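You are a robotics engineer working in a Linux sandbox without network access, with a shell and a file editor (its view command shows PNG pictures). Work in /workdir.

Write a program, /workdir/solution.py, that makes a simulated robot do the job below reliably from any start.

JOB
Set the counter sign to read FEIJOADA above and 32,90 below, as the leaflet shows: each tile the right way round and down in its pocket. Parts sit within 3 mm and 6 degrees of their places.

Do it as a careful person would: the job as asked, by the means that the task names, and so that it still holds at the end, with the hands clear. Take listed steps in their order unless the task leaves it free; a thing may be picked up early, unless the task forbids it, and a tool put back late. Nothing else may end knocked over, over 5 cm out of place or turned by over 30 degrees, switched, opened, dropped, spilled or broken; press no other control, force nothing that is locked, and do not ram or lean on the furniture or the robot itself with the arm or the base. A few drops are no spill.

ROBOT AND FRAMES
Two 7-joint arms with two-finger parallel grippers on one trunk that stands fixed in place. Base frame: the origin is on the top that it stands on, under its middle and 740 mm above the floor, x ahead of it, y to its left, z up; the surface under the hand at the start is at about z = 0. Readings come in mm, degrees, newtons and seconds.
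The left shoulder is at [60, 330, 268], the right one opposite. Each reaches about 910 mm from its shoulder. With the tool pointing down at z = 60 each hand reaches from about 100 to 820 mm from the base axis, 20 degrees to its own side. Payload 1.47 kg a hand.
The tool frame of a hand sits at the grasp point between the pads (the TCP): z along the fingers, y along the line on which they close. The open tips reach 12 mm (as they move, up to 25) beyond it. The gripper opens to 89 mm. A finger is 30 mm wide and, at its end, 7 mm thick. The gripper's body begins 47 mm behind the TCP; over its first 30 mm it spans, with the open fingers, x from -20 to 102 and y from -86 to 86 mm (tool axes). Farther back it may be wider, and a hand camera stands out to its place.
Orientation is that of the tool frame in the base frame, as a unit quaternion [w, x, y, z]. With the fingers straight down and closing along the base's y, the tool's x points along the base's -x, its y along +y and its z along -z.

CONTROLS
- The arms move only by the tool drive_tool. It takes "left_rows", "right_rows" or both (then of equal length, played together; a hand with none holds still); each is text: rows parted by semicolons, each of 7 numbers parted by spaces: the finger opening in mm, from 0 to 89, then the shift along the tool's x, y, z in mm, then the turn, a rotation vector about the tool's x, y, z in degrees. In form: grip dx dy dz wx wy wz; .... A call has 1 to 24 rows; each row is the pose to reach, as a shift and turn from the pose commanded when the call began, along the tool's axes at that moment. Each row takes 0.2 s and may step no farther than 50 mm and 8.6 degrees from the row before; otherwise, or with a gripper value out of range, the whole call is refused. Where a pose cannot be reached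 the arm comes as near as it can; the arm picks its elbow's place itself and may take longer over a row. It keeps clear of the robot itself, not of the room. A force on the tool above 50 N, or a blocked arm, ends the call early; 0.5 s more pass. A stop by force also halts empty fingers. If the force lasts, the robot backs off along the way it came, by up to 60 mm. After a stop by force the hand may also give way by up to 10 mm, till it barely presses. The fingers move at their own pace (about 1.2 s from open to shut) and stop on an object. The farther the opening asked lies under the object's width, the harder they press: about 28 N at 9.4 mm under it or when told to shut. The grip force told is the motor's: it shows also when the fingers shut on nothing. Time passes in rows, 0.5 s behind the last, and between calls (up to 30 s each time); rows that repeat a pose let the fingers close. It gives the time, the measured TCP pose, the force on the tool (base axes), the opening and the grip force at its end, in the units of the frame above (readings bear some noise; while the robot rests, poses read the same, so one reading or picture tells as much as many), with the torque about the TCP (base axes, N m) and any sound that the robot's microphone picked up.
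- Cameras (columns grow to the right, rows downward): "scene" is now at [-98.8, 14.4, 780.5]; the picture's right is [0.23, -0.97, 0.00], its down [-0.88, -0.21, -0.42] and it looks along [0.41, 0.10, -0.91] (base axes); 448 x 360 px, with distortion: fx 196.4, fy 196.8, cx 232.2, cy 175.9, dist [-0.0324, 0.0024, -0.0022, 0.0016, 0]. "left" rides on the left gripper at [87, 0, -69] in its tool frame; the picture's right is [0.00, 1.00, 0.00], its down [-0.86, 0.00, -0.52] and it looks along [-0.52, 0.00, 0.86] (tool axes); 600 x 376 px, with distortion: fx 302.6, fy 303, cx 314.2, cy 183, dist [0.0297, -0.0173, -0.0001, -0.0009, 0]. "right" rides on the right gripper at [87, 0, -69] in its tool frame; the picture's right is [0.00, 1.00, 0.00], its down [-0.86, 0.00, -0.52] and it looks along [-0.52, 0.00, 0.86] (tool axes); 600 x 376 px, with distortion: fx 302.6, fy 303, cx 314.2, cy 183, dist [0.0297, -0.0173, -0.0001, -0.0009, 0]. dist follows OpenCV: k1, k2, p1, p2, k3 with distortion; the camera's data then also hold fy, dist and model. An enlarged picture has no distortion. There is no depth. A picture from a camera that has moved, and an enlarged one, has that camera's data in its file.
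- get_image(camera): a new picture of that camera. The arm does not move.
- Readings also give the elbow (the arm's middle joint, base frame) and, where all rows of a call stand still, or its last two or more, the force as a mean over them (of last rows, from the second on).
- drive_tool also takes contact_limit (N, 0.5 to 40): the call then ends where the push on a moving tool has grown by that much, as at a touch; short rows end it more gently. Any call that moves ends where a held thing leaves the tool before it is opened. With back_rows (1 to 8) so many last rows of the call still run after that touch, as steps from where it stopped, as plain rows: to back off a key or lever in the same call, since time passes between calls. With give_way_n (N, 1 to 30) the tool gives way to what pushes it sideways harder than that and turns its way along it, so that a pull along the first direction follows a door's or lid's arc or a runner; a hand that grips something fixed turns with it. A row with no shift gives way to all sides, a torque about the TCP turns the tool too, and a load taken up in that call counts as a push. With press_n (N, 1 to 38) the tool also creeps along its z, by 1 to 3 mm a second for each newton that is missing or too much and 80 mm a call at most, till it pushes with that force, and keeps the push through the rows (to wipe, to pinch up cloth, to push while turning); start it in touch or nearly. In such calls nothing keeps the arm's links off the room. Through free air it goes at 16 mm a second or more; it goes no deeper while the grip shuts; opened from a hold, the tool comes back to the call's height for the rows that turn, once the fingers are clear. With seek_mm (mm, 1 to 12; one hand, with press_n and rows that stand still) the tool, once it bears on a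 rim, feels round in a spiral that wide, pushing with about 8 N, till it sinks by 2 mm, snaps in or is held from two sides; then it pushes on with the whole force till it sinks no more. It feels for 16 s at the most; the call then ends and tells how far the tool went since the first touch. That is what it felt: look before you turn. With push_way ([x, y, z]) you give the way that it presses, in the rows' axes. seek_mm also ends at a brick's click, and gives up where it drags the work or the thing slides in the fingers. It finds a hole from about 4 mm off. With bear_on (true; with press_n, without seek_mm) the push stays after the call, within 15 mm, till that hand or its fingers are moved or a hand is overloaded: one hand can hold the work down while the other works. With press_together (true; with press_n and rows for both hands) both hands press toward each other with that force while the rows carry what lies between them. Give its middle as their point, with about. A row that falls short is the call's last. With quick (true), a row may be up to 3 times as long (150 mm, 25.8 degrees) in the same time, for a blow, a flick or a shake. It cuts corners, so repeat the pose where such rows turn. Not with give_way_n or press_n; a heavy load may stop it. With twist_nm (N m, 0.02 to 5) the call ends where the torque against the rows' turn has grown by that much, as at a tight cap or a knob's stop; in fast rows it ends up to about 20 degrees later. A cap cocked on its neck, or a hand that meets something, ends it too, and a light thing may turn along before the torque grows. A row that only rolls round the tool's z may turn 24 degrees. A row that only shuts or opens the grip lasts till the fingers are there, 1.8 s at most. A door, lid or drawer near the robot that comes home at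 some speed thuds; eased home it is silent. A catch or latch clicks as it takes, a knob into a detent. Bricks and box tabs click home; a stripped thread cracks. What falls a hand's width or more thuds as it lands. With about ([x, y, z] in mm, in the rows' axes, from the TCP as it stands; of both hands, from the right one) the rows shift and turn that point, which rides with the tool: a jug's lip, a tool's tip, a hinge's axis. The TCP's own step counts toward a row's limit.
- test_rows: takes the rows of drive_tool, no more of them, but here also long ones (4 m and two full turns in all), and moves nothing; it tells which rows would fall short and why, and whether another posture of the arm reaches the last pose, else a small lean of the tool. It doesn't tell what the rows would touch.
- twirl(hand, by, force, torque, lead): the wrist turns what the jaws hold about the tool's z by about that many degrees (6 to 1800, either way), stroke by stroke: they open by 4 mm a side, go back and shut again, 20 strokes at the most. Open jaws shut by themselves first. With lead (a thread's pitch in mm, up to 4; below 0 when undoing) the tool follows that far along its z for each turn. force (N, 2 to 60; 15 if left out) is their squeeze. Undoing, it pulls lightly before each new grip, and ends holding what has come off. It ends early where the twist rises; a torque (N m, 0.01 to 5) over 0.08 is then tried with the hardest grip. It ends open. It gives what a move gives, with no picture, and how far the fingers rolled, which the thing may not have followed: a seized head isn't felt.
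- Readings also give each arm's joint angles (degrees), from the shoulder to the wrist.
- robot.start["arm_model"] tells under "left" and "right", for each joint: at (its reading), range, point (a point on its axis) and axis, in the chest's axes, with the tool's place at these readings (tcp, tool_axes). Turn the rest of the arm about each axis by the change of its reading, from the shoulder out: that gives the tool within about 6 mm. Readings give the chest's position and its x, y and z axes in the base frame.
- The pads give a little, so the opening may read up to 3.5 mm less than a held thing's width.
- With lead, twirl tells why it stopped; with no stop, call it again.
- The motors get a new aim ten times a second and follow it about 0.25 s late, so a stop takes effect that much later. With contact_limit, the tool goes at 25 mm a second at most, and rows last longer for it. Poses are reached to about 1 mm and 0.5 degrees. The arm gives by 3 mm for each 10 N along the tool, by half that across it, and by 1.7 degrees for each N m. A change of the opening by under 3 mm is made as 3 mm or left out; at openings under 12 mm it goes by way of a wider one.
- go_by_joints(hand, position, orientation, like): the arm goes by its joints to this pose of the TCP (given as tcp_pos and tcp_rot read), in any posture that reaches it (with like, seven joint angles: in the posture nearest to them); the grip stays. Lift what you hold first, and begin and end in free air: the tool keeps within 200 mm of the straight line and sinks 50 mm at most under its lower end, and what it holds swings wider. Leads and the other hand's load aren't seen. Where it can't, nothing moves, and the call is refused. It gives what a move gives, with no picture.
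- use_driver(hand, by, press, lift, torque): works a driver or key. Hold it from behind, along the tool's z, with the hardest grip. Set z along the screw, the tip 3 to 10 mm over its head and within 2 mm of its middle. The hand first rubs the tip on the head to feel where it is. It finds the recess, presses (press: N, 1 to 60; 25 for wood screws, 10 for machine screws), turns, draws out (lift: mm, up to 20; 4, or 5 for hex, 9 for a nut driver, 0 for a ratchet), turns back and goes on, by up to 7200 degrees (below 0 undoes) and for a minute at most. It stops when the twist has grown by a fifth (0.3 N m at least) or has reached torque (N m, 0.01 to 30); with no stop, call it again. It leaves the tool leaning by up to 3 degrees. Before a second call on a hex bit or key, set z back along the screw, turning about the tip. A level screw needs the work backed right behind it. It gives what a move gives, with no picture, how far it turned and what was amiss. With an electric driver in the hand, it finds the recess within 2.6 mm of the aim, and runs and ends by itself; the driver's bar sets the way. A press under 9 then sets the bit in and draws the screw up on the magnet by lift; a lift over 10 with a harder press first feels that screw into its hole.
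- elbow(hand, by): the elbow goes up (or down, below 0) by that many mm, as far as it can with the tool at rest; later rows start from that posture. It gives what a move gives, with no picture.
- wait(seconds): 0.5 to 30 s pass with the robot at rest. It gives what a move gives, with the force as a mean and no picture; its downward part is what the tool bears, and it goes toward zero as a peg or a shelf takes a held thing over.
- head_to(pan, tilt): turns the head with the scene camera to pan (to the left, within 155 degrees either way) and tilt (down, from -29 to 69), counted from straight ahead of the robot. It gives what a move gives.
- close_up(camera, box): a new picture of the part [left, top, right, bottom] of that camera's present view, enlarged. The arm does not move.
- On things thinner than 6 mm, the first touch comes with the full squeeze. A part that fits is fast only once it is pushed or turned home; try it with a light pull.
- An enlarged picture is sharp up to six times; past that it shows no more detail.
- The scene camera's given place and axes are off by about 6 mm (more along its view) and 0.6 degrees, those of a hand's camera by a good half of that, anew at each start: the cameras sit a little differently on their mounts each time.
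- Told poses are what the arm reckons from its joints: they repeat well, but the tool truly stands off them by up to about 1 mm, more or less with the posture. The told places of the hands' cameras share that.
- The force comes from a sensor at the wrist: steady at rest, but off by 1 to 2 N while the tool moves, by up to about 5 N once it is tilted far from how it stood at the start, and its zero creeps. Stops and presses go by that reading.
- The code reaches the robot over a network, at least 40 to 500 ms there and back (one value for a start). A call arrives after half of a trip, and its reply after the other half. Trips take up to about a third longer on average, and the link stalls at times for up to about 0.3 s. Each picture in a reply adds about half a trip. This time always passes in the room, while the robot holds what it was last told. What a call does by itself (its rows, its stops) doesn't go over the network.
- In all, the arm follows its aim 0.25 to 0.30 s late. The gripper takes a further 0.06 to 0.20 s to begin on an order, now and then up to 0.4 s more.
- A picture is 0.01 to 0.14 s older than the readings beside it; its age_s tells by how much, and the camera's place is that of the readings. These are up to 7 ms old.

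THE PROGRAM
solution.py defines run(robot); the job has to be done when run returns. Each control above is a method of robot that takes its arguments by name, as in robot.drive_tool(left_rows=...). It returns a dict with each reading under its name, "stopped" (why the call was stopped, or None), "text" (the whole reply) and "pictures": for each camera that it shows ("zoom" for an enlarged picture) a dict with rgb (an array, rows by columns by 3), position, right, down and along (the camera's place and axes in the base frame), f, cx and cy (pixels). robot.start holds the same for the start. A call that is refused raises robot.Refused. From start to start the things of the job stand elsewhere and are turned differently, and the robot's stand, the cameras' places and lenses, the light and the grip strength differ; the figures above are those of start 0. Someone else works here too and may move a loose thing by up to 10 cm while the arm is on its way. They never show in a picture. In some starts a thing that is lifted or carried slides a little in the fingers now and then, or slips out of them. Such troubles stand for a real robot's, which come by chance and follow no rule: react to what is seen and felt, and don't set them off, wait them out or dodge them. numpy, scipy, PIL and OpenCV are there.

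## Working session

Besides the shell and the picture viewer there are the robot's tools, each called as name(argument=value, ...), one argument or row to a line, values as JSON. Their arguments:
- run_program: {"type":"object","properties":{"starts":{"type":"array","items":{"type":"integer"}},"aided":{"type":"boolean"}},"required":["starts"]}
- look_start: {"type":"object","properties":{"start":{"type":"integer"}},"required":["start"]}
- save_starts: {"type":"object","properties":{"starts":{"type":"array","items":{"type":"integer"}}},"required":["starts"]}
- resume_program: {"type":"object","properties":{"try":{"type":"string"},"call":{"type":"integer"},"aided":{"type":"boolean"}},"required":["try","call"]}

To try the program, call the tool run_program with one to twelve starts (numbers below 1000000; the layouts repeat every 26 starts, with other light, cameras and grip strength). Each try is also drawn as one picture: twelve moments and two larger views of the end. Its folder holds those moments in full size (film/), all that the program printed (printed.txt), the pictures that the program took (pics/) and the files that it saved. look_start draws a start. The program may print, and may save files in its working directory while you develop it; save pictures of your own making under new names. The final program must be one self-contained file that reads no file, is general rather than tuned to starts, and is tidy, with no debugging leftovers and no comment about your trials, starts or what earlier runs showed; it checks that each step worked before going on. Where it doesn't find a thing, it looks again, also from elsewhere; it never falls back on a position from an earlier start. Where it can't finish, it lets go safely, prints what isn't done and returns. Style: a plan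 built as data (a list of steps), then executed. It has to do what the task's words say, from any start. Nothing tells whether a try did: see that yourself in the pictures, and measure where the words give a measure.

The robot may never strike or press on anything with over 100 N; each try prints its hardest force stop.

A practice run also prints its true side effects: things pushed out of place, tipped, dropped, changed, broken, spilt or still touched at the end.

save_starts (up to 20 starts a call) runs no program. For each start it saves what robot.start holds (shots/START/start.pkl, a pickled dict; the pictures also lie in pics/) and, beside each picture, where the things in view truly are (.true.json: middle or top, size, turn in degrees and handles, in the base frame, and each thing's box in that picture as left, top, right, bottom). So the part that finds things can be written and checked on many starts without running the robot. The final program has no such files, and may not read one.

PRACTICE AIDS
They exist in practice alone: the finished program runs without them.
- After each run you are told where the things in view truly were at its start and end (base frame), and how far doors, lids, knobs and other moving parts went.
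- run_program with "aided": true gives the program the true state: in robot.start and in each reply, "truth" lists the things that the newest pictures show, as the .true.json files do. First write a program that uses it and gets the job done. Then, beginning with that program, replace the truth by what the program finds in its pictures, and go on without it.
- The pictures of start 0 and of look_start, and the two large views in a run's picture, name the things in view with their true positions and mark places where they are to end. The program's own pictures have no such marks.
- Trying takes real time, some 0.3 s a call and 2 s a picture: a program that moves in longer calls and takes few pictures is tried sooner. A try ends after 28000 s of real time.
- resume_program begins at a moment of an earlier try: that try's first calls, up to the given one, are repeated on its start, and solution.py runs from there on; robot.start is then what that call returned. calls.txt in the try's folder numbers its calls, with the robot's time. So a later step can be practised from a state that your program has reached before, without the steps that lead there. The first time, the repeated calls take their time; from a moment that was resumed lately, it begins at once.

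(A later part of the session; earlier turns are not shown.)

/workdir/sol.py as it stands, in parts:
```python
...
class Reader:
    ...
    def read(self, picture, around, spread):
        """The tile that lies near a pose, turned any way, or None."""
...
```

```bash
cd /workdir; cat > t_bias.py <<'EOF'
import re,glob,sys,numpy as np
np.set_printoptions(precision=2,suppress=True,linewidth=200)
R={};S={}
for f in [g for a in sys.argv[1:] for g in glob.glob(f'runs/{a}_*/printed.txt')]:
    t=open(f).read()
    for m in re.finditer(r'held (\w) \[([^\]]*)\] \[([^\]]*)\] \[[^\]]*\] (\S+)',t):
        g=m.group(1); v=np.array(m.group(2).split(),float); sc=np.array(m.group(3).split(),float); s=float(m.group(4))
        if abs(s)>.99 and sc[0]>.8 and abs(v[:3]).max()<1.7: R.setdefault(g,[]).append([(-s*v[0]*87-v[2]*82.8)/120,(s*v[0]*82.8-v[2]*87)/120,s*v[1]])
    for m in re.finditer(r'down.*\n +seated (\w) \[([^\]]*)\]',t): S.setdefault(m.group(1),[]).append(np.array(m.group(2).split(),float))
for g in 'FEIJOAD3290':
    r=np.array(R.get(g,[[np.nan]*3])); print(g,len(r),'range,across,y',r.mean(0),r.std(0),'seated',len(S[g]),np.mean(S[g],0),np.std(S[g],0)[2].round(2))
EOF
python3 t_bias.py 014 015; cat src/glyph_block.txt | cut -c1-130 | head -50; grep -n "held . .*\[0. 0.\]" runs/015*/printed.txt | cut -c1-120 | head -5;  grep -c "held . .*\[0. 0.\]" runs/015*/printed.txt
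```

```text
F 4 range,across,y [-0.15 -0.46 -0.27] [0.33 0.42 0.25] seated 4 [-0.1   0.12 -1.5   0.08 -0.3   0.  ] 0.34
E 4 range,across,y [-0.2  -0.2  -0.21] [0.43 0.68 0.22] seated 4 [-0.07  0.02 -1.15  0.45 -0.17  0.1 ] 0.42
I 4 range,across,y [-0.11 -0.3  -0.08] [0.37 0.22 0.26] seated 4 [-0.2   0.6  -1.42  0.08  0.62  0.15] 0.31
J 4 range,across,y [ 0.27 -0.15 -0.06] [0.34 0.32 0.18] seated 4 [-0.08  0.1  -1.55  0.18 -0.08 -0.17] 0.76
O 4 range,across,y [ 0.25  0.15 -0.13] [0.2  0.21 0.21] seated 4 [-0.12 -0.25 -1.95 -0.28 -0.12  0.05] 0.36
A 5 range,across,y [-0.76 -0.28 -0.19] [0.45 0.23 0.15] seated 8 [-0.21  0.26 -0.99 -0.11  0.31  0.29] 0.4
D 5 range,across,y [-0.45 -0.2  -0.08] [0.33 0.14 0.19] seated 4 [ 0.05 -0.28 -1.23  0.15  0.   -0.1 ] 0.4
3 3 range,across,y [ 0.39 -0.49 -0.24] [0.5  0.19 0.22] seated 3 [-0.1   0.1  -2.13  0.1  -0.07 -0.23] 0.42
2 3 range,across,y [ 1.11 -0.29 -0.32] [0.29 0.36 0.21] seated 3 [ 0.77 -0.53 -3.27 -0.83  1.7  -0.2 ] 0.33
9 2 range,across,y [ 0.47 -0.49 -0.33] [0.17 0.31 0.17] seated 4 [-0.15 -0.1  -1.8  -0.08 -0.8   0.33] 0.19
0 7 range,across,y [ 0.36 -0.09 -0.04] [0.34 0.36 0.19] seated 4 [-0.43  0.27 -1.9   0.22  0.25 -0.17] 0.41
    "F": "108,146 -107,146 -107,-146 -47,-146 -47,-40 103,-40 103,8 -48,8 -45,82 -45,99 108,99",
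    "E": "-115,147 -115,-145 116,-145 116,-98 -55,-98 -55,-22 95,-22 95,27 -55,27 -55,98 107,98 "
         "107,147",
    "I": "-30,145 -30,-147 30,-147 30,145",
    "J": "97,146 -12,147 -18,144 -18,100 38,97 38,-69 34,-80 21,-95 -3,-98 -25,-89 -34,-76 "
         "-41,-57 -98,-64 -96,-84 -82,-113 -58,-135 -18,-147 15,-147 38,-142 69,-127 88,-103 "
         "99,-66 99,132",
    "O": "-17,147 -38,142 -58,134 -72,123 -92,100 -105,75 -112,50 -117,-18 -108,-64 -99,-88 "
         "-72,-122 -56,-133 -32,-143 13,-147 49,-137 68,-124 98,-88 112,-46 117,-19 116,27 "
         "108,68 99,88 88,107 61,132 27,145 | -12,99 12,100 33,92 50,75 65,36 68,-8 60,-53 "
         "52,-71 31,-92 14,-99 -16,-98 -37,-88 -57,-62 -67,-23 -68,2 -66,34 -59,58 -45,82 -34,92",
    "A": "-27,146 -33,135 -115,-146 -67,-146 -46,-74 -31,-70 45,-71 67,-146 113,-146 29,145 | "
         "-2,77 10,63 29,-5 30,-19 21,-24 -30,-22 -25,8",
    "D": "-116,146 -115,-145 5,-146 37,-138 56,-129 70,-118 92,-93 107,-63 114,-36 116,25 110,58 "
         "98,88 82,108 69,121 34,139 -1,147 | 14,92 36,78 55,48 61,22 59,-28 53,-48 35,-73 "
         "18,-90 -10,-98 -59,-97 -62,-86 -62,93 -56,98 -11,99",
    "R": "-114,145 -114,-146 -63,-145 -62,-54 -60,-39 -38,-36 1,-39 60,-146 116,-146 52,-29 "
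         "54,-24 67,-18 85,-3 102,27 106,47 105,74 102,91 90,114 65,135 34,145 -14,148 -98,148 | "
         "-62,94 -54,97 18,98 33,94 49,76 51,44 48,33 37,20 28,17 -60,15 -63,24",
    "P": "86,126 64,139 27,147 -116,145 -117,-134 -114,-146 -65,-147 -58,-144 -57,-51 -54,-47 "
         "-45,-44 22,-44 49,-40 82,-24 94,-13 104,1 116,34 117,67 112,90 99,113 | -56,91 -38,98 "
         "22,97 37,92 51,77 56,62 55,37 49,24 37,12 20,5 -46,4 -56,14",
    "3": "16,147 -20,146 -40,142 -60,132 -72,124 -84,109 -92,95 -97,75 -94,67 -44,64 -30,89 "
         "-17,96 -1,100 22,94 30,88 35,75 36,54 27,39 5,27 -28,25 -30,2 -28,-20 9,-21 30,-30 "
         "41,-46 44,-61 36,-85 22,-96 -7,-100 -23,-96 -34,-88 -46,-61 -70,-61 -102,-67 -91,-104 "
         "-81,-118 -69,-129 -36,-144 -16,-147 34,-145 50,-141 74,-129 93,-107 102,-80 102,-52 "
         "96,-34 89,-21 60,3 62,11 75,21 88,36 94,52 94,83 90,100 79,119 54,137",
    "2": "71,131 56,139 21,148 -18,148 -61,133 -88,106 -96,82 -97,67 -94,64 -39,62 -34,79 -20,97 "
         "-3,101 12,101 25,95 37,82 38,59 19,24 2,6 -7,2 -65,-50 -103,-105 -104,-116 -102,-123 "
         "-104,-137 -98,-147 92,-148 103,-145 104,-105 102,-99 -17,-98 -24,-92 -23,-86 -4,-65 "
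         "48,-24 71,-2 94,35 99,54 98,88 87,114",
    "9": "-32,144 -58,134 -78,118 -89,103 -98,82 -101,65 -101,34 -97,12 -80,-18 -68,-29 -52,-39 "
         "-34,-44 2,-42 28,-33 38,-37 40,-48 30,-81 18,-95 1,-102 -15,-100 -24,-95 -43,-73 "
         "-92,-79 -95,-84 -83,-112 -62,-133 -49,-141 -32,-145 8,-147 35,-140 48,-133 74,-110 "
         "92,-72 98,-40 100,42 89,90 72,118 55,132 31,143 12,147 | -4,100 13,97 30,82 39,54 "
         "39,37 35,20 21,5 4,-1 -15,2 -31,17 -35,26 -37,48 -29,86 -14,98",
    "0": "-9,147 -32,143 -51,135 -68,121 -84,97 -93,68 -98,35 -98,-36 -95,-63 -88,-86 -79,-105 "
         "-65,-124 -52,-134 -29,-144 9,-147 35,-141 57,-129 69,-118 80,-101 90,-77 95,-54 98,22 "
         "92,66 82,96 70,117 56,131 42,140 16,146 | -3,100 16,97 26,88 36,66 40,39 38,-40 35,-60 "
         "28,-83 5,-100 -18,-96 -31,-79 -37,-57 -42,-21 -42,36 -36,74 -22,96",
    "5": "-84,146 -88,140 -97,-14 -42,-16 -13,2 13,0 25,-5 36,-18 43,-34 44,-57 40,-73 34,-83 "
         "24,-93 11,-99 -6,-99 -30,-93 -42,-80 -46,-69 -51,-65 -103,-70 -104,-77 -90,-111 "
         "-74,-127 -46,-141 -17,-147 10,-147 44,-140 70,-125 86,-109 99,-85 103,-70 104,-34 "
         "97,-4 82,21 70,33 51,43 12,50 -22,41 -29,42 -36,52 -35,80 -32,95 -24,102 84,104 87,107 "
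         "86,144 78,147",
runs/015_start2/printed.txt:206:   held 0 [-0.06 -0.06  0.12  0.04  0.07  0.03] [0. 0.] [-0.09 -0.06  0.09  0.04  0.14  
runs/015_start2/printed.txt:215:   held 0 [-0.4  -0.18 -0.17 -0.04 -0.16  0.03] [0. 0.] [ 0.87 -0.16 -1.48 -0.05 -1.48  
runs/015_start5/printed.txt:194:   held 2 [-0.43 -0.25  0.56 -0.02  0.01 -0.04] [0. 0.] [-0.44 -0.25  0.55 -0.03  0.01 -
runs/015_start5/printed.txt:203:   held 2 [-0.74 -0.25  0.44  0.01  0.22 -0.01] [0. 0.] [-0.52 -0.23  0.55  0.01  0.21 -
runs/015_start5/printed.txt:212:   held 2 [-0.63 -0.29  0.27  0.    0.28  0.01] [0. 0.] [-0.43 -0.28  0.34  0.01  0.34  
runs/015_start0/printed.txt:0
runs/015_start1/printed.txt:0
runs/015_start2/printed.txt:2
runs/015_start5/printed.txt:8
```

```bash
cd /workdir && ls && wc -l src/* && cat src/p0_head.py src/p1_geom.py && cat build.py
```

```text
build.py
dev1.py
dev2.py
devlib.py
glyphs.pkl
glyphs.py
kin.py
layouts.pkl
main.py
meas1.py
meas2.py
meas3.py
meas4.py
mkdata.py
mont.py
pics
runs
shots
sol.py
solution.py
src
start0
t_bias.py
t_held.py
t_ph.py
t_plan.py
t_sc.py
t_sc2.py
t_sc3.py
t_vis.py
t_w.py
t_way.py
view
   45 src/glyph_block.txt
   32 src/p0_head.py
   81 src/p1_geom.py
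  319 src/p2_vision.py
  220 src/p3_body.py
  231 src/p4_plan.py
   87 src/p5_hands.py
  443 src/p6_job.py
 1458 total
"""Set the counter sign to read FEIJOADA above and 32,90 below.

The hand cameras find the sign and read the tiles. Each tile is then gripped by its top and
bottom edge, measured in the hand, felt into its pocket and looked at again. A tile that cannot
go straight to its pocket is first laid down on a free part of the table.
Lengths are in mm and angles in degrees; a pose is a 4 x 4 matrix.
"""
import heapq
import itertools
from dataclasses import dataclass

import cv2
import numpy as np
from scipy.ndimage import grey_closing
from scipy.optimize import least_squares
from scipy.spatial.transform import Rotation

# ------------------------------------------------------------------------------ the things

TEXT = "FEIJOADA3290"
TILE = np.array([32.0, 42.0, 18.0])
POCKET = np.array([32.8, 42.8, 6.0])
POCKETS = [(40.0 * i - 140.0, 22.0) for i in range(8)] + [(u, -50.0) for u in (-40, 0, 56, 96)]
SIGN_HALF, SIGN_HEIGHT, SIGN_SLOPE = (180.0, 93.0), 48.4, 15.0
SHEET_WIDTH, SHEET_LENGTH, SHEET_SLOPE, LEAFLET_DEPTH = 420.0, 304.0, 60.0, 193.0
EITHER_WAY_UP = "IO0"

# Outlines of the characters about the middle of a tile, in tenths of a millimetre.
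GLYPHS = {
@GLYPHS@
}

# ------------------------------------------------------------------------------ geometry

X, Y, Z = np.eye(3)
inv, norm = np.linalg.inv, np.linalg.norm


def nudge(six):
    """The pose (or poses) for a shift followed by a rotation vector."""
    six = np.asarray(six, float)
    pose = np.tile(np.eye(4), six.shape[:-1] + (1, 1))
    pose[..., :3, :3] = Rotation.from_rotvec(six[..., 3:], degrees=True).as_matrix()
    pose[..., :3, 3] = six[..., :3]
    return pose


def as_six(pose):
    return np.r_[pose[:3, 3], Rotation.from_matrix(pose[:3, :3]).as_rotvec(degrees=True)]


def shift(x=0.0, y=0.0, z=0.0):
    return nudge([x, y, z, 0, 0, 0])


def turn(axis, angle):
    return nudge(np.r_[0, 0, 0, axis * angle])


def apply(pose, points):
    """Points carried by one pose, or by each of a stack of poses."""
    return points @ np.swapaxes(pose[..., :3, :3], -1, -2) + (
        pose[:3, 3] if pose.ndim == 2 else pose[:, None, :3, 3])


def grid(*axes):
    return np.stack(np.meshgrid(*axes, indexing="ij"), -1).reshape(-1, len(axes)).astype(float)


def span(half, step):
    return np.arange(-int(half / step), int(half / step) + 1) * step


def apart(a, b):
    """Distance and angle between two poses."""
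    six = as_six(inv(a) @ b)
    return norm(six[:3]), norm(six[3:])


def on_table(places):
    """Poses for rows of x, y and heading."""
    places = np.asarray(places, float)
    six = np.zeros(places.shape[:-1] + (6,))
    six[..., [0, 1, 5]] = places
    return nudge(six)


def place_of(pose):
    return np.r_[pose[:2, 3], np.degrees(np.arctan2(pose[1, 0], pose[0, 0]))]


# The sign's face and the leaflet's sheet, from their places on the table: x along the writing,
# y up the page, z out of it. A tile has the same axes, from the middle of its printed face.
FACE = shift(z=SIGN_HEIGHT) @ turn(X, SIGN_SLOPE)
SHEET = shift(y=-LEAFLET_DEPTH / 2, z=2.0) @ turn(X, SHEET_SLOPE)


def seat(pocket):
    """The pose of a tile that is down in a pocket, from the sign's face."""
    return shift(*POCKETS[pocket], TILE[2] - POCKET[2])


@dataclass(eq=False)
class Tile:
    glyph: str
    pose: np.ndarray
    sharpness: float = 0.0      # pixels per millimetre of the picture that it was read in

    @property
    def place(self):
        return self.pose[:3, 3]


import glob,sys
s=''.join(open(f).read() for f in sorted(glob.glob('/workdir/src/p*.py')))
s=s.replace('@GLYPHS@\n',open('/workdir/src/glyph_block.txt').read())
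open('/workdir/sol.py','w').write(s)
if len(sys.argv)>1:
    for f in sys.argv[1:]:
        if f!='final': s+='\n\n'+open(f).read()
    open('/workdir/solution.py','w').write(s)
```

```bash
cd /workdir && cat src/p2_vision.py
```

```text
# ------------------------------------------------------------------------------ seeing


class Picture:
    """A camera's picture, with its told pose and the pose corrected by its mount's error."""

    def __init__(self, data, camera, mount):
        self.data, self.camera = data, camera
        self.rgb = np.asarray(data["rgb"], np.float32)
        red, green, blue = self.rgb.transpose(2, 0, 1)
        self.green, self.yellow = green.copy(), np.maximum(green - 0.8 * blue, 0)
        self.told = shift(*data["position"])
        axes = np.array([data["right"], data["down"], data["along"]], float).T
        self.told[:3, :3] = Rotation.from_matrix(axes).as_matrix()
        self.pose = self.told @ nudge(mount)

    def showing(self, glyph):
        """The image in which a character stands out best from its tile."""
        return self.yellow if glyph.isdigit() else self.green

    def pixels(self, local):
        """Pixels of points in the camera's axes; far off the picture for what it can't see."""
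        data = self.data
        depth = np.maximum(local[..., 2], 1.0)
        x, y = local[..., 0] / depth, local[..., 1] / depth
        r2 = x * x + y * y
        k1, k2, p1, p2, k3 = (float(k) for k in data.get("dist", (0, 0, 0, 0, 0)))
        gain = 1 + r2 * (k1 + r2 * (k2 + r2 * k3))
        u = x * gain + 2 * p1 * x * y + p2 * (r2 + 2 * x * x)
        v = y * gain + 2 * p2 * x * y + p1 * (r2 + 2 * y * y)
        pixels = np.stack([data["f"] * u + data["cx"],
                           data.get("fy", data["f"]) * v + data["cy"]], -1)
        pixels[(r2 > 3) | (depth <= 1)] = -1e4
        return pixels

    def project(self, pose, points):
        return self.pixels(apply((inv(self.pose) @ pose).astype(points.dtype), points))

    def shows(self, points, border):
        pixels = self.project(np.eye(4), points)
        return ((pixels > border) & (pixels + border < self.green.shape[::-1])).all(1)

    def sharpness(self, point):
        return self.data["f"] / norm(point - self.pose[:3, 3])


def sample(image, pixels):
    """The image at a two-dimensional array of pixels; NaN beyond its border."""
    return cv2.remap(image, pixels.astype(np.float32), None, cv2.INTER_LINEAR,
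                     borderMode=cv2.BORDER_CONSTANT, borderValue=(np.nan,) * 3)


def likeness(picture, image, poses, points, patterns, prepare=None):
    """Correlation of the image with each pattern (a column) laid at each pose (a row)."""
    patterns = patterns - patterns.mean(0)
    patterns = (patterns / norm(patterns, axis=0)).astype(np.float32)
    scores = []
    for first in range(0, len(poses), 2000):
        seen = sample(image, picture.project(poses[first:first + 2000],
                                             points.astype(np.float32)))
        inside, seen = np.isfinite(seen), np.nan_to_num(seen)
        seen = (prepare(seen) if prepare else seen) * inside
        seen = (seen - seen.sum(1, keepdims=True) / (inside.sum(1, keepdims=True) + 1e-6)) * inside
        scores.append(seen @ patterns / (norm(seen, axis=1, keepdims=True) + 1e-3))
    return np.vstack(scores)


def best_place(picture, image, model, around, searches):
    """The place on the table (x, y, heading) where a patterned face fits best, and how well."""
    face, points, pattern = model
    for halves, steps in searches:
        places = around + grid(*(span(half, step) for half, step in zip(halves, steps)))
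        scores = likeness(picture, image, on_table(places) @ face, points, pattern[:, None])[:, 0]
        around = places[scores.argmax()]
    return around, scores.max()


def sign_model():
    points = grid(span(196, 7.0), span(110, 11.0), [0])
    u, v = points[:, :2].T
    pattern = np.where((abs(u) < SIGN_HALF[0] - 7) & (abs(v) < SIGN_HALF[1] - 8), 1.0, -1.0)
    for pocket in POCKETS:
        pattern[(abs(points[:, :2] - pocket) < POCKET[:2] / 2).all(1)] = 0.0
    return FACE, points, pattern


def find_sign(picture, around=None, wide=False):
    """Look for the green face with its grey pockets, amid brown wood."""
    red, green, _ = cv2.GaussianBlur(picture.rgb, (0, 0), 0.7).transpose(2, 0, 1)
    hue = (green - red) / (green + red + 10)
    face, points, pattern = sign_model()
    if around is None or wide:
        around, halves = (around, (120, 120, 45)) if wide else ((320, 0, -90), (220, 520, 45))
        around, _ = best_place(picture, hue, (face, points[::5], pattern[::5]), around,
                               [(halves, (15, 15, 9))])
    return best_place(picture, hue, (face, points, pattern), around,
                      [((40, 64, 9), (5, 4, 3)), ((4, 4, 2), (1, 1, 0.5))])


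def find_leaflet(picture, sign_place):
    """Look behind the sign for the border of the white sheet."""
    points, pattern = [], []
    for depth, value in ((22, 1), (6, 1), (-7, -1), (-22, -1)):
        half, top = SHEET_WIDTH / 2 - depth, SHEET_LENGTH - depth
        ring = np.vstack([grid(np.linspace(-half, half, 20), [depth, top], [0]),
                          grid([-half, half], np.linspace(depth, top, 14), [0])])
        points.append(ring)
        pattern += [value] * len(ring)
    return best_place(picture, picture.rgb.min(2), (SHEET, np.vstack(points), np.array(pattern)),
                      sign_place + [290, 0, 0],
                      [((160, 260, 36), (14, 14, 6)), ((14, 14, 6), (2, 2, 1))])


def find_wall(picture, leaflet_place):
    """How far ahead the wooden top ends, to both sides of the leaflet."""
    xs, ys = leaflet_place[0] + np.arange(0, 400, 4.0), np.arange(280, 420, 10.0)
    points = grid(xs, leaflet_place[1] + np.r_[-ys, ys], [0]).reshape(len(xs), -1, 3)
    red, green, _ = np.nan_to_num(sample(picture.rgb, picture.project(np.eye(4), points))).T
    wood = (red > 1.05 * green).mean(0)
    return xs[np.argmax(np.cumsum(wood - wood[:20].mean() / 2))]


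def edges_of(rings, step):
    """Points along closed outlines, each with the direction to the right of the line."""
    points, normals = [], []
    for ring in rings:
        for a, b in zip(ring, np.roll(ring, -1, 0)):
            length = norm(b - a)
            count = int(length / step)
            for part in (np.arange(count) + 1) / (count + 1):
                points.append([*(a + part * (b - a)), 0.0])
                normals.append([(b - a)[1] / length, (a - b)[0] / length, 0.0])
    return np.array(points).reshape(-1, 3), np.array(normals).reshape(-1, 3)


def find_marks(picture, image, pose, edges, reach):
    """Where dark-to-bright edges truly lie: rows of model point, pixel and pixel-to-mm normal."""
    points, normals = edges
    if len(points) == 0:
        return np.zeros((0, 7))
    sides = np.cross(Z, normals)
    blur = max(0.8 / picture.sharpness(apply(pose, points).mean(0)), 0.4)
    step, edge = blur / 4, 6
    across = span(reach + edge * step, step)
    lines = points[:, None] + across[:, None] * normals[:, None]
    values = np.mean([sample(image, picture.project(pose, lines + t * sides[:, None]))
                      for t in (-0.8, 0.0, 0.8)], 0)
    whole, values = np.isfinite(values).all(1), np.nan_to_num(values)
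    slope = cv2.GaussianBlur(np.gradient(values, axis=1), (13, 1), 2.5)
    rows, best = np.arange(len(points)), slope[:, edge:-edge].argmax(1) + edge
    before, peak, after = (slope[rows, best + k] for k in (-1, 0, 1))
    dark, bright = values[rows, best - edge], values[rows, best + edge]
    good = whole & (bright > 1.25 * dark + 4) & (peak > np.maximum(before, after))
    offset = across[best] + step * (after - before) / (2 * (2 * peak - before - after) + 1e-9)
    found = (points + offset[:, None] * normals)[good]
    pixel = picture.project(pose, found)
    along = picture.project(pose, found + sides[good]) - pixel
    normal = along[:, ::-1] * [-1, 1] / norm(along, axis=1, keepdims=True)
    return np.c_[points[good], pixel, normal / picture.sharpness(pose[:3, 3])]


def misses(picture, seen_from_camera, marks):
    """How far each mark lies off the model's edge, in mm across the line of sight."""
    pixels = picture.pixels(apply(seen_from_camera, marks[:, :3]))
    return ((pixels - marks[:, 3:5]) * marks[:, 5:7]).sum(1)


def settle(picture, image, pose, edges, spread, reaches):
    """Move a pose, within a spread for each of its six freedoms, till its edges fit."""
    spread = np.asarray(spread, float)
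    free, six, to_camera = spread > 0, np.zeros(6), inv(picture.pose) @ pose
    noise = 0.1 + 0.3 / picture.sharpness(pose[:3, 3])
    for reach in reaches:
        marks = find_marks(picture, image, pose @ nudge(six), edges, reach)
        if len(marks) < 8:
            break

        def errors(values):
            six[free] = values
            off = misses(picture, to_camera @ nudge(six), marks) / noise
            return np.r_[off / (1 + off * off / 4) ** 0.25, values / spread[free]]

        six[free] = least_squares(errors, six[free], max_nfev=12, xtol=1e-3).x
    return pose @ nudge(six)


def fit_sign(picture, face, pockets, spread):
    """The sign's face as a picture shows it, and the marks on the rims of some empty pockets."""
    corners = np.array([[-1, -1], [1, -1], [1, 1], [-1, 1]]) * POCKET[:2] / 2
    edges = edges_of([corners + POCKETS[k] for k in pockets], 7.0)
    red, green, _ = cv2.blur(picture.rgb, (3, 3)).transpose(2, 0, 1)
    painted = cv2.erode(np.uint8(green > 1.12 * red), np.ones((2, 2)))
    image = np.where(cv2.dilate(painted, np.ones((17, 17))), picture.green, np.nan)
    face = settle(picture, image, face, edges, spread, (4, 2.5, 1.5))
    marks = find_marks(picture, image, face, edges, 1.5)
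    return face, marks[abs(misses(picture, inv(picture.pose) @ face, marks)) < 0.8]


def fit_mount(views, sign):
    """The sign's place and the error of a camera's mount, from pictures and their marks."""
    spread = np.r_[[3.5] * 3, [0.35] * 3, ([0.4] * 3 + [0.06] * 3) * len(views)]

    def errors(values):
        face, (mount, *wobbles) = on_table(values[:3]) @ FACE, nudge(values[3:].reshape(-1, 6))
        off = np.concatenate([misses(picture, inv(picture.told @ mount @ wobble) @ face, marks)
                              for (picture, marks), wobble in zip(views, wobbles)])
        return np.r_[off / 0.4, values[3:] / spread]

    values = least_squares(errors, np.r_[sign, 0 * spread], max_nfev=20).x
    return values[:3], values[3:9]


class Reader:
    """Reads the characters on tiles and measures where the tiles are."""

    RAISED = 1.1        # how far the characters stand out of the face
    POINTS = grid(span(14, 1.75), span(19, 1.9), [-RAISED / 2])

    def __init__(self):
        self.edges, self.patterns = {}, {}
        for name, text in GLYPHS.items():
            rings = [np.array([pair.split(",") for pair in ring.split()], float) / 10
                     for ring in text.split("|")]
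            ink = np.zeros((420, 320), np.float32)
            cv2.fillPoly(ink, [np.int32(np.round(ring * 10 + (160, 210))) for ring in rings], 1.0)
            ink = cv2.GaussianBlur(ink, (0, 0), 10)
            self.patterns[name] = -sample(ink, self.POINTS[None, :, :2] * 10 + (160, 210))[0]
            areas = [cv2.contourArea(np.float32(ring), True) for ring in rings]
            rings = [ring if (area > 0) == (abs(area) == max(np.abs(areas))) else ring[::-1]
                     for ring, area in zip(rings, areas)]
            self.edges[name] = edges_of(rings, 2.0)

    @staticmethod
    def without_shadows(faces):
        """The brightness of each point of some faces, against the ground around it."""
        faces = faces.reshape(-1, 17, 21)
        return (faces / (grey_closing(faces, (1, 6, 6)) + 5)).reshape(len(faces), -1)

    def scores(self, picture, glyphs, poses):
        """The likeness of each pose (a row) to each character (a column), all of one colour."""
        patterns = np.array([self.patterns[glyph] for glyph in glyphs]).T
        return likeness(picture, picture.showing(glyphs[0]), poses, self.POINTS, patterns,
                        self.without_shadows)

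    def outline(self, picture, glyph, pose):
        """The edges of a raised character as the camera sees it: the near ones at their foot."""
        points, normals = self.edges[glyph]
        near = ((apply(inv(pose), picture.pose[:3, 3]) - points) * normals).sum(1) > 0
        return points - np.outer(near, self.RAISED * Z), normals

    def fit(self, picture, glyph, pose, spread):
        return settle(picture, picture.showing(glyph), pose, self.outline(picture, glyph, pose),
                      spread, (2.5, 1.5, 1.0))

    def score(self, picture, glyph, pose):
        """How well a tile with this character, in its colours, shows at this pose: up to 1."""
        colours = sample(picture.rgb, picture.project(pose, self.POINTS[None]))[0]
        if not np.isfinite(colours).all():
            return 0.0
        red, green, blue = colours[self.patterns[glyph] > -0.1].T
        yellow, painted = np.median(blue) < 0.55 * np.median(green), green > 1.2 * red + 5
        if yellow != glyph.isdigit() or painted.mean() > 0.12:
            return 0.0
        edges = self.outline(picture, glyph, pose)
        marks = find_marks(picture, picture.showing(glyph), pose, edges, 1.5)
        off = misses(picture, inv(picture.pose) @ pose, marks)
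        met = (abs(off) < 0.3 + 0.3 / picture.sharpness(pose[:3, 3])).sum() / len(edges[0])
        return (self.scores(picture, glyph, pose[None])[0, 0] + met) / 2

    def is_plain(self, picture, tile):
        """Whether the ground around a character is of one shade, unlike that around a groove."""
        ground = self.POINTS[self.patterns[tile.glyph] > -0.05]
        shades = sample(picture.green, picture.project(tile.pose, ground[None]))
        return np.percentile(shades, 10) > 0.55 * np.percentile(shades, 90)

    def spots(self, picture, plane, halves):
        """Points on a plane where dark strokes lie on a white or yellow ground."""
        us, vs = span(halves[0], 1.5), span(halves[1], 1.5)
        points = grid(us, vs, [0]).astype(np.float32).reshape(len(us), len(vs), 3)
        view = np.nan_to_num(sample(picture.rgb, picture.project(plane, points)))
        disc = cv2.getStructuringElement(cv2.MORPH_ELLIPSE, (9, 9))
        red, green, blue = cv2.morphologyEx(view, cv2.MORPH_CLOSE, disc).transpose(2, 0, 1)
        white = (blue > 0.66 * red) & (green < 1.2 * red)
        yellow = (blue < 0.45 * green) & (green > 0.6 * red)
        ink = (view[..., 1] < 0.6 * green) & (green > 45) & (white | yellow)
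        density = cv2.GaussianBlur(np.float32(ink), (0, 0), 5.5)
        peaks = (density > 0.11) & (density == cv2.dilate(density, np.ones((15, 15))))
        return apply(plane, points[peaks].astype(float))

    def read(self, picture, around, spread):
        """The tile that lies near a pose, turned any way, or None."""
        poses = around @ on_table(grid(span(6, 2.0), span(6, 2.0), np.arange(0, 360, 12.0)))
        colours = sample(picture.rgb, picture.project(around, self.POINTS[None] / 2))[0]
        _, green, blue = np.nan_to_num(colours).mean(0)
        glyphs = [glyph for glyph in GLYPHS if glyph.isdigit() == (blue < 0.62 * green)]
        scores = self.scores(picture, glyphs, poses)
        best, best_score = None, 0.8
        for column in np.argsort(-scores.max(0))[:3]:
            if scores[:, column].max() > max(0.55, scores.max() - 0.15):
                glyph = glyphs[column]
                pose = self.fit(picture, glyph, poses[scores[:, column].argmax()], spread)
                score = self.score(picture, glyph, pose)
                if score > best_score:
                    best, best_score = Tile(glyph, pose, picture.sharpness(pose[:3, 3])), score
        return best

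    def tiles(self, picture, plane, halves, wanted, spread=(9, 9, 0, 0, 0, 30)):
        """The tiles whose faces lie in a plane, at spots that pass the test `wanted`."""
        found = []
        for spot in self.spots(picture, plane, halves):
            if wanted(spot) and all(norm(spot - tile.place) > 20 for tile in found):
                around = plane.copy()
                around[:3, 3] = spot
                tile = self.read(picture, around, spread)
                if tile and all(norm(tile.place - other.place) > 20 for other in found):
                    found.append(tile)
        return found
```

```bash
cd /workdir && cat src/p3_body.py src/p5_hands.py
```

```text
# ------------------------------------------------------------------------------ the robot's shape

SIDES = {"left": 1, "right": -1}
CAMERA = nudge([87.0, 0, -69.0, 0, 0, 0]) @ turn(Y, -31.2) @ turn(Z, 90)


def tip_reach(opening):
    """How far the finger tips stand beyond the tool's origin."""
    return np.sqrt(55.0 ** 2 - (opening / 2 - 8.9) ** 2) - 29.7


def hand_balls(opening, load=None):
    """Balls (x, y, z, radius) that fill the hand and the tile that it holds at the pose `load`."""
    tip, pad = tip_reach(opening), opening / 2
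    finger = [(x, pad + 3.5, tip - back, 3.5) for x in (-13, -6, 0, 6, 13) for back in (3, 10)]
    finger += [(x, pad + 7, tip - back, 7) for x in (-9, 0, 9) for back in (19, 30, 41)]
    finger += [(0, pad + 20, tip - 58, 14), (0, pad + 35, tip - 80, 16),
               (0, 34, -68, 24), (0, 18, -100, 40), (0, 18, -135, 40)]
    balls = np.vstack([finger, np.array(finger) * [1, -1, 1, 1],
                       [(0, 0, -68, 24), (93, 0, -86, 30), (62, 0, -108, 20), (-44, 0, -105, 24),
                        (0, 0, -175, 42), (0, 0, -215, 42), (0, 0, -255, 44)]])
    if load is None:
        return balls
    corners = apply(load, grid([-9, 9], [-14, 14], [-9]))
    return np.vstack([balls, np.c_[corners, np.full(4, 12.0)]])


def carried(poses, balls):
    """Balls moved by each of a stack of poses."""
    return np.dstack([apply(poses, balls[:, :3]), np.tile(balls[:, 3], (len(poses), 1))])


def line_of_balls(first, last, radius, count):
    return np.c_[np.linspace(first, last, count), np.zeros(count) + radius]


def trunk_balls():
    """The parts of the robot that never move: the head's post and the feet of the arms."""
    parts = [line_of_balls((0, 0, 10), (0, 0, 85), 36, 4),
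             line_of_balls((0, 0, 100), (58, 0, 100), 20, 4),
             line_of_balls((0, 0, 100), (-100, 0, 780), 32, 22)]
    for y in (330, -330):
        radii = np.interp(np.linspace(10, 270, 12), (50, 200), (63, 49))
        parts += [line_of_balls((60, y, 10), (60, y, 270), radii, 12),
                  line_of_balls((0, y, 45), (-20, y, 45), 35, 2)]
    return np.vstack(parts)


TRUNK = trunk_balls()


def shaded(eye, points, balls):
    """Whether any of the balls lies on or near the line of sight to each point."""
    rays, middles = points - eye, balls[:, :3] - eye
    parts = np.clip(middles @ rays.T / (rays * rays).sum(1), 0, 1)
    gaps = norm(parts[..., None] * rays - middles[:, None], axis=2) - balls[:, 3:]
    return (gaps < 20 * parts).any(0)


def room_between(balls, others):
    """The least room between each set of balls and another set."""
    a, b = balls[..., :3], others[..., :3]
    squares = ((a * a).sum(-1)[..., None] + (b * b).sum(-1)[..., None, :]
               - 2 * a @ np.swapaxes(b, -1, -2))
    return (np.sqrt(np.abs(squares)) - balls[..., 3:] - others[..., None, :, 3]).min((-1, -2))


class Arm:
    """The joints and links of one arm. A posture is a row of seven angles."""

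    def __init__(self, start, hand):
        model, chest = start["arm_model"][hand], np.eye(4)
        chest[:3, :3], chest[:3, 3] = np.array(start["chest axes"]).T, start["chest position"]
        self.side, self.at = SIDES[hand], np.array(model["at"])
        ends = np.array(model["range"]).T
        self.low = np.maximum(ends[0] + 2, [-155, -100, -70, 10, -105, -10, -167])
        self.high = np.minimum(ends[1] - 2, [155, 100, 70, 179, 105, 160, 167])
        self.points = apply(chest, np.array(model["point"]))
        self.axes = np.array(model["axis"]) @ chest[:3, :3].T
        self.axes /= norm(self.axes, axis=1, keepdims=True)
        self.rest = np.eye(4)
        self.rest[:3, :3] = Rotation.from_matrix(np.array(model["tool_axes"]).T).as_matrix()
        self.rest[:3, 3] = model["tcp"]
        self.rest = chest @ self.rest
        _, shoulder, upper, elbow, wrist, _, _ = self.points
        inward, up = -self.side * self.axes[1], (upper - shoulder) / norm(upper - shoulder)
        forearm = wrist + 190 * self.axes[4] * np.sign(self.axes[4] @ (elbow - wrist))
        self.upper_arm = np.vstack([
            line_of_balls(shoulder + 65 * inward, shoulder + 55 * inward + 100 * up, 54, 3),
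            line_of_balls(shoulder + 30 * inward + 140 * up, upper, 48, 5)])
        self.forearm = np.vstack([
            line_of_balls(elbow - 28 * self.axes[3], elbow + 28 * self.axes[3], 58, 2),
            line_of_balls((elbow + forearm) / 2, forearm, 52, 3),
            line_of_balls(forearm, wrist, 46, 5)[1:],
            line_of_balls(wrist - 30 * self.axes[5], wrist + 30 * self.axes[5], 46, 2)])

    def links(self, postures):
        """How each link has moved from the model's posture: seven stacks of poses."""
        turns = self.axes[:, None] * np.radians(postures - self.at).T[..., None]
        links = np.tile(np.eye(4), turns.shape[:2] + (1, 1))
        links[..., :3, :3] = Rotation.from_rotvec(turns.reshape(-1, 3)).as_matrix().reshape(
            7, -1, 3, 3)
        links[..., :3, 3] = self.points[:, None] - np.einsum(
            "jnab,jb->jna", links[..., :3, :3], self.points)
        for joint in range(1, 7):
            links[joint] = links[joint - 1] @ links[joint]
        return links

    def tool(self, posture):
        return self.links(posture[None])[6, 0] @ self.rest

    def balls(self, postures, hand):
        """The balls of the upper arm, the forearm and the hand in each posture."""
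        links = self.links(postures)
        return (carried(links[1], self.upper_arm), carried(links[3], self.forearm),
                carried(links[6] @ self.rest, hand))

    def seeds(self, pose):
        """Postures to start from, with the elbow up and leaning to either side."""
        x, y, _ = apply(pose, np.array([0, 0, -247.0])) - self.points[0]
        bearing = -self.side * np.degrees(np.arctan2(y, x))
        roll = bearing + self.side * np.degrees(np.arctan2(pose[1, 0], pose[0, 0]))
        return np.array([[bearing + swing, pitch, -swing, 130, 0, 60, roll] for swing, pitch in (
            (0, 0), (25, -30), (-25, -30), (55, -30), (-55, -30), (45, 30), (-45, 30))])

    def solve(self, pose, seeds):
        """The postures near the seeds that put the tool at a pose, and which of them do."""
        postures = np.array(seeds, float)
        for _ in range(30):
            links = self.links(postures)
            tools = links[6] @ self.rest
            twist = Rotation.from_matrix(pose[:3, :3] @ tools[:, :3, :3].swapaxes(1, 2))
            errors = np.c_[pose[:3, 3] - tools[:, :3, 3], 200 * twist.as_rotvec()]
            if abs(errors).max() < 0.3:
                break
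            axes = np.einsum("jnab,jb->nja", links[..., :3, :3], self.axes)
            points = (np.einsum("jnab,jb->nja", links[..., :3, :3], self.points)
                      + links[..., :3, 3].swapaxes(0, 1))
            rates = np.dstack([np.cross(axes, tools[:, None, :3, 3] - points), 200 * axes])
            steps = np.degrees(rates @ np.linalg.solve(
                rates.swapaxes(1, 2) @ rates + 100 * np.eye(6), errors[..., None]))[..., 0]
            postures += steps * 25 / np.maximum(abs(steps).max(1, keepdims=True), 25)
            postures[:, :6] = np.clip(postures[:, :6], self.low[:6], self.high[:6])
        postures[:, 6] = (postures[:, 6] + 180) % 360 - 180
        return postures, (abs(errors).max(1) < 1) & (abs(postures[:, 6]) < self.high[6])

    def strain(self, postures):
        """Grows as the arm twists, and as its joints near their ends."""
        slack = np.minimum(postures - self.low, self.high - postures)
        return (abs(postures[:, 2]) + 0.5 * abs(postures[:, 4])
                + 3 * np.maximum(12 - slack, 0).sum(1))


# ------------------------------------------------------------------------------ what is in the way


@dataclass
class Block:
    """A box, perhaps cut by a sloping face, with a margin to keep from it."""
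    pose: np.ndarray
    half: tuple
    margin: float
    face: np.ndarray = None

    def distance(self, points):
        beyond = abs(apply(inv(self.pose), points)) - self.half
        distance = norm(np.maximum(beyond, 0), axis=-1) + np.minimum(beyond.max(-1), 0)
        if self.face is not None:
            distance = np.maximum(distance, (points - self.face[:3, 3]) @ self.face[:3, 2])
        return distance - self.margin


class Scene:
    """What is known of the things on the table."""

    def __init__(self):
        self.face = None            # the pose of the sign's face
        self.leaflet = None         # the pose of the leaflet's foot
        self.wall = 850.0           # how far ahead the wall begins
        self.tiles = []             # the loose tiles
        self.seated = set()         # the pockets that are filled
        self.unseen = None          # points of the table that no picture has shown well

    def fixtures(self):
        if self.face is None:
            return [Block(shift(600, 0, 140), (250, 900, 140), 0)]
        sign = self.face @ inv(FACE)
        return [Block(sign @ shift(z=36), (SIGN_HALF[0] + 2, SIGN_HALF[1] + 2, 38), 0, self.face),
                Block(self.leaflet @ shift(z=132), (SHEET_WIDTH / 2, LEAFLET_DEPTH / 2, 134), 12,
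                      self.leaflet @ SHEET)]

    def blocks(self, but=None):
        """All that a hand must keep clear of, but for one tile."""
        middle = shift(z=-TILE[2] / 2)
        return ([Block(shift(z=-100), (2000, 2000, 100), 0),
                 Block(shift(self.wall + 100), (100, 2000, 2000), 35)] + self.fixtures()
                + [Block(tile.pose @ middle, TILE / 2, 1.5) for tile in self.tiles
                   if tile is not but]
                + [Block(self.face @ seat(k) @ middle, TILE / 2, 0.5) for k in self.seated])

    def clearance(self, balls, but=None):
        """The least room that each set of balls has."""
        return np.min([(block.distance(balls[..., :3]) - balls[..., 3]).min(-1)
                       for block in self.blocks(but)], 0)

    def hides(self, eye, points):
        """Whether the sign or the leaflet stands between a camera and each point."""
        rays = np.linspace(points, eye, 40)
        return np.any([(block.distance(rays) + block.margin).min(0) < -3
                       for block in self.fixtures()], 0)

    def forget_view(self):
        """Count the whole table as unseen."""
        points = grid(np.arange(-60, self.wall - 20, 30), self.face[1, 3] + span(660, 30), [TILE[2]])
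        sign, leaflet = (block.distance(points) + block.margin for block in self.fixtures())
        points[sign < 0, 2] = 80
        self.unseen = points[(leaflet > 10) & (room_between(np.c_[points, 0 * sign][:, None],
                                                            TRUNK) > 10)]


# ------------------------------------------------------------------------------ moving


class Setback(Exception):
    """A step did not go as planned."""


class Body:
    """The robot's controls and its latest readings."""

    def __init__(self, robot):
        self.robot, self.reading = robot, dict(robot.start)
        self.orders = {hand: 89.0 for hand in SIDES}        # the openings last asked for
        self.aims = {hand: self.pose(hand) for hand in SIDES}       # the poses last asked for
        self.lenses = {hand: apply(inv(self.pose(hand)),
                                   np.array(robot.start["pictures"][hand]["position"]))
                       for hand in SIDES}
        self.mounts = {camera: np.zeros(6) for camera in (*SIDES, "scene")}

    def call(self, control, **arguments):
        try:
            reply = getattr(self.robot, control)(**arguments)
        except self.robot.Refused as why:
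            raise Setback(f"{control} was refused: {why}") from why
        self.reading.update(reply)
        return reply

    def pose(self, hand):
        pose = shift(*self.reading[f"{hand}_tcp_pos"])
        pose[:3, :3] = Rotation.from_quat(np.roll(self.reading[f"{hand}_tcp_rot"], -1)).as_matrix()
        return pose

    def posture(self, hand):
        return np.array(self.reading[f"{hand}_joint angles"])

    def gap(self, hand):
        return self.reading[f"{hand}_finger_gap"]

    def picture(self, camera):
        """A picture taken at rest; a hand's camera is placed by that hand's reading."""
        self.call("wait", seconds=0.5)
        data = dict(self.call("get_image", camera=camera)["pictures"][camera])
        if camera in SIDES:
            data["position"] = apply(self.pose(camera), self.lenses[camera])
        return Picture(data, camera, self.mounts[camera])

    def rows(self, hand, sixes):
        return {f"{hand}_rows": "; ".join(
            " ".join(f"{value:.2f}" for value in (self.orders[hand], *six)) for six in sixes)}

    def rows_through(self, hand, poses, stride):
        sixes = [np.zeros(6)]
        for pose in poses:
            six = as_six(inv(self.aims[hand]) @ pose)
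            step = six - sixes[-1]
            count = int(max(norm(step[:3]) / stride, norm(step[3:]) / 6)) + 1
            sixes += list(np.linspace(sixes[-1], six, count + 1)[1:])
        return self.rows(hand, sixes[1:])

    def can_drive(self, hand, poses):
        reply = self.call("test_rows", **self.rows_through(hand, poses, 20))
        return "short by" not in reply["text"]

    def moved(self, hand, aim, reply):
        """Note where a hand was sent; tells why its move was stopped, or None."""
        arrived = not reply["stopped"] and np.less(apart(aim, self.pose(hand)), (2, 1.5)).all()
        self.aims[hand] = aim if arrived else self.pose(hand)
        return reply["stopped"]

    def drive(self, hand, poses, stride=20, **options):
        """Go straight through the poses."""
        rows = self.rows_through(hand, poses, stride)
        return self.moved(hand, poses[-1], self.call("drive_tool", **rows, **options))

    def swing(self, hand, posture, pose):
        """Go by the joints to a posture."""
        turned = np.roll(Rotation.from_matrix(pose[:3, :3]).as_quat(), 1)
        return self.moved(hand, pose, self.call(
            "go_by_joints", hand=hand, position=pose[:3, 3].tolist(), orientation=turned.tolist(),
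            like=posture.tolist()))

    def grip(self, hand, opening):
        if opening != self.orders[hand]:
            self.orders[hand] = opening
            self.call("drive_tool", **self.rows(hand, np.zeros((1, 6))))
```

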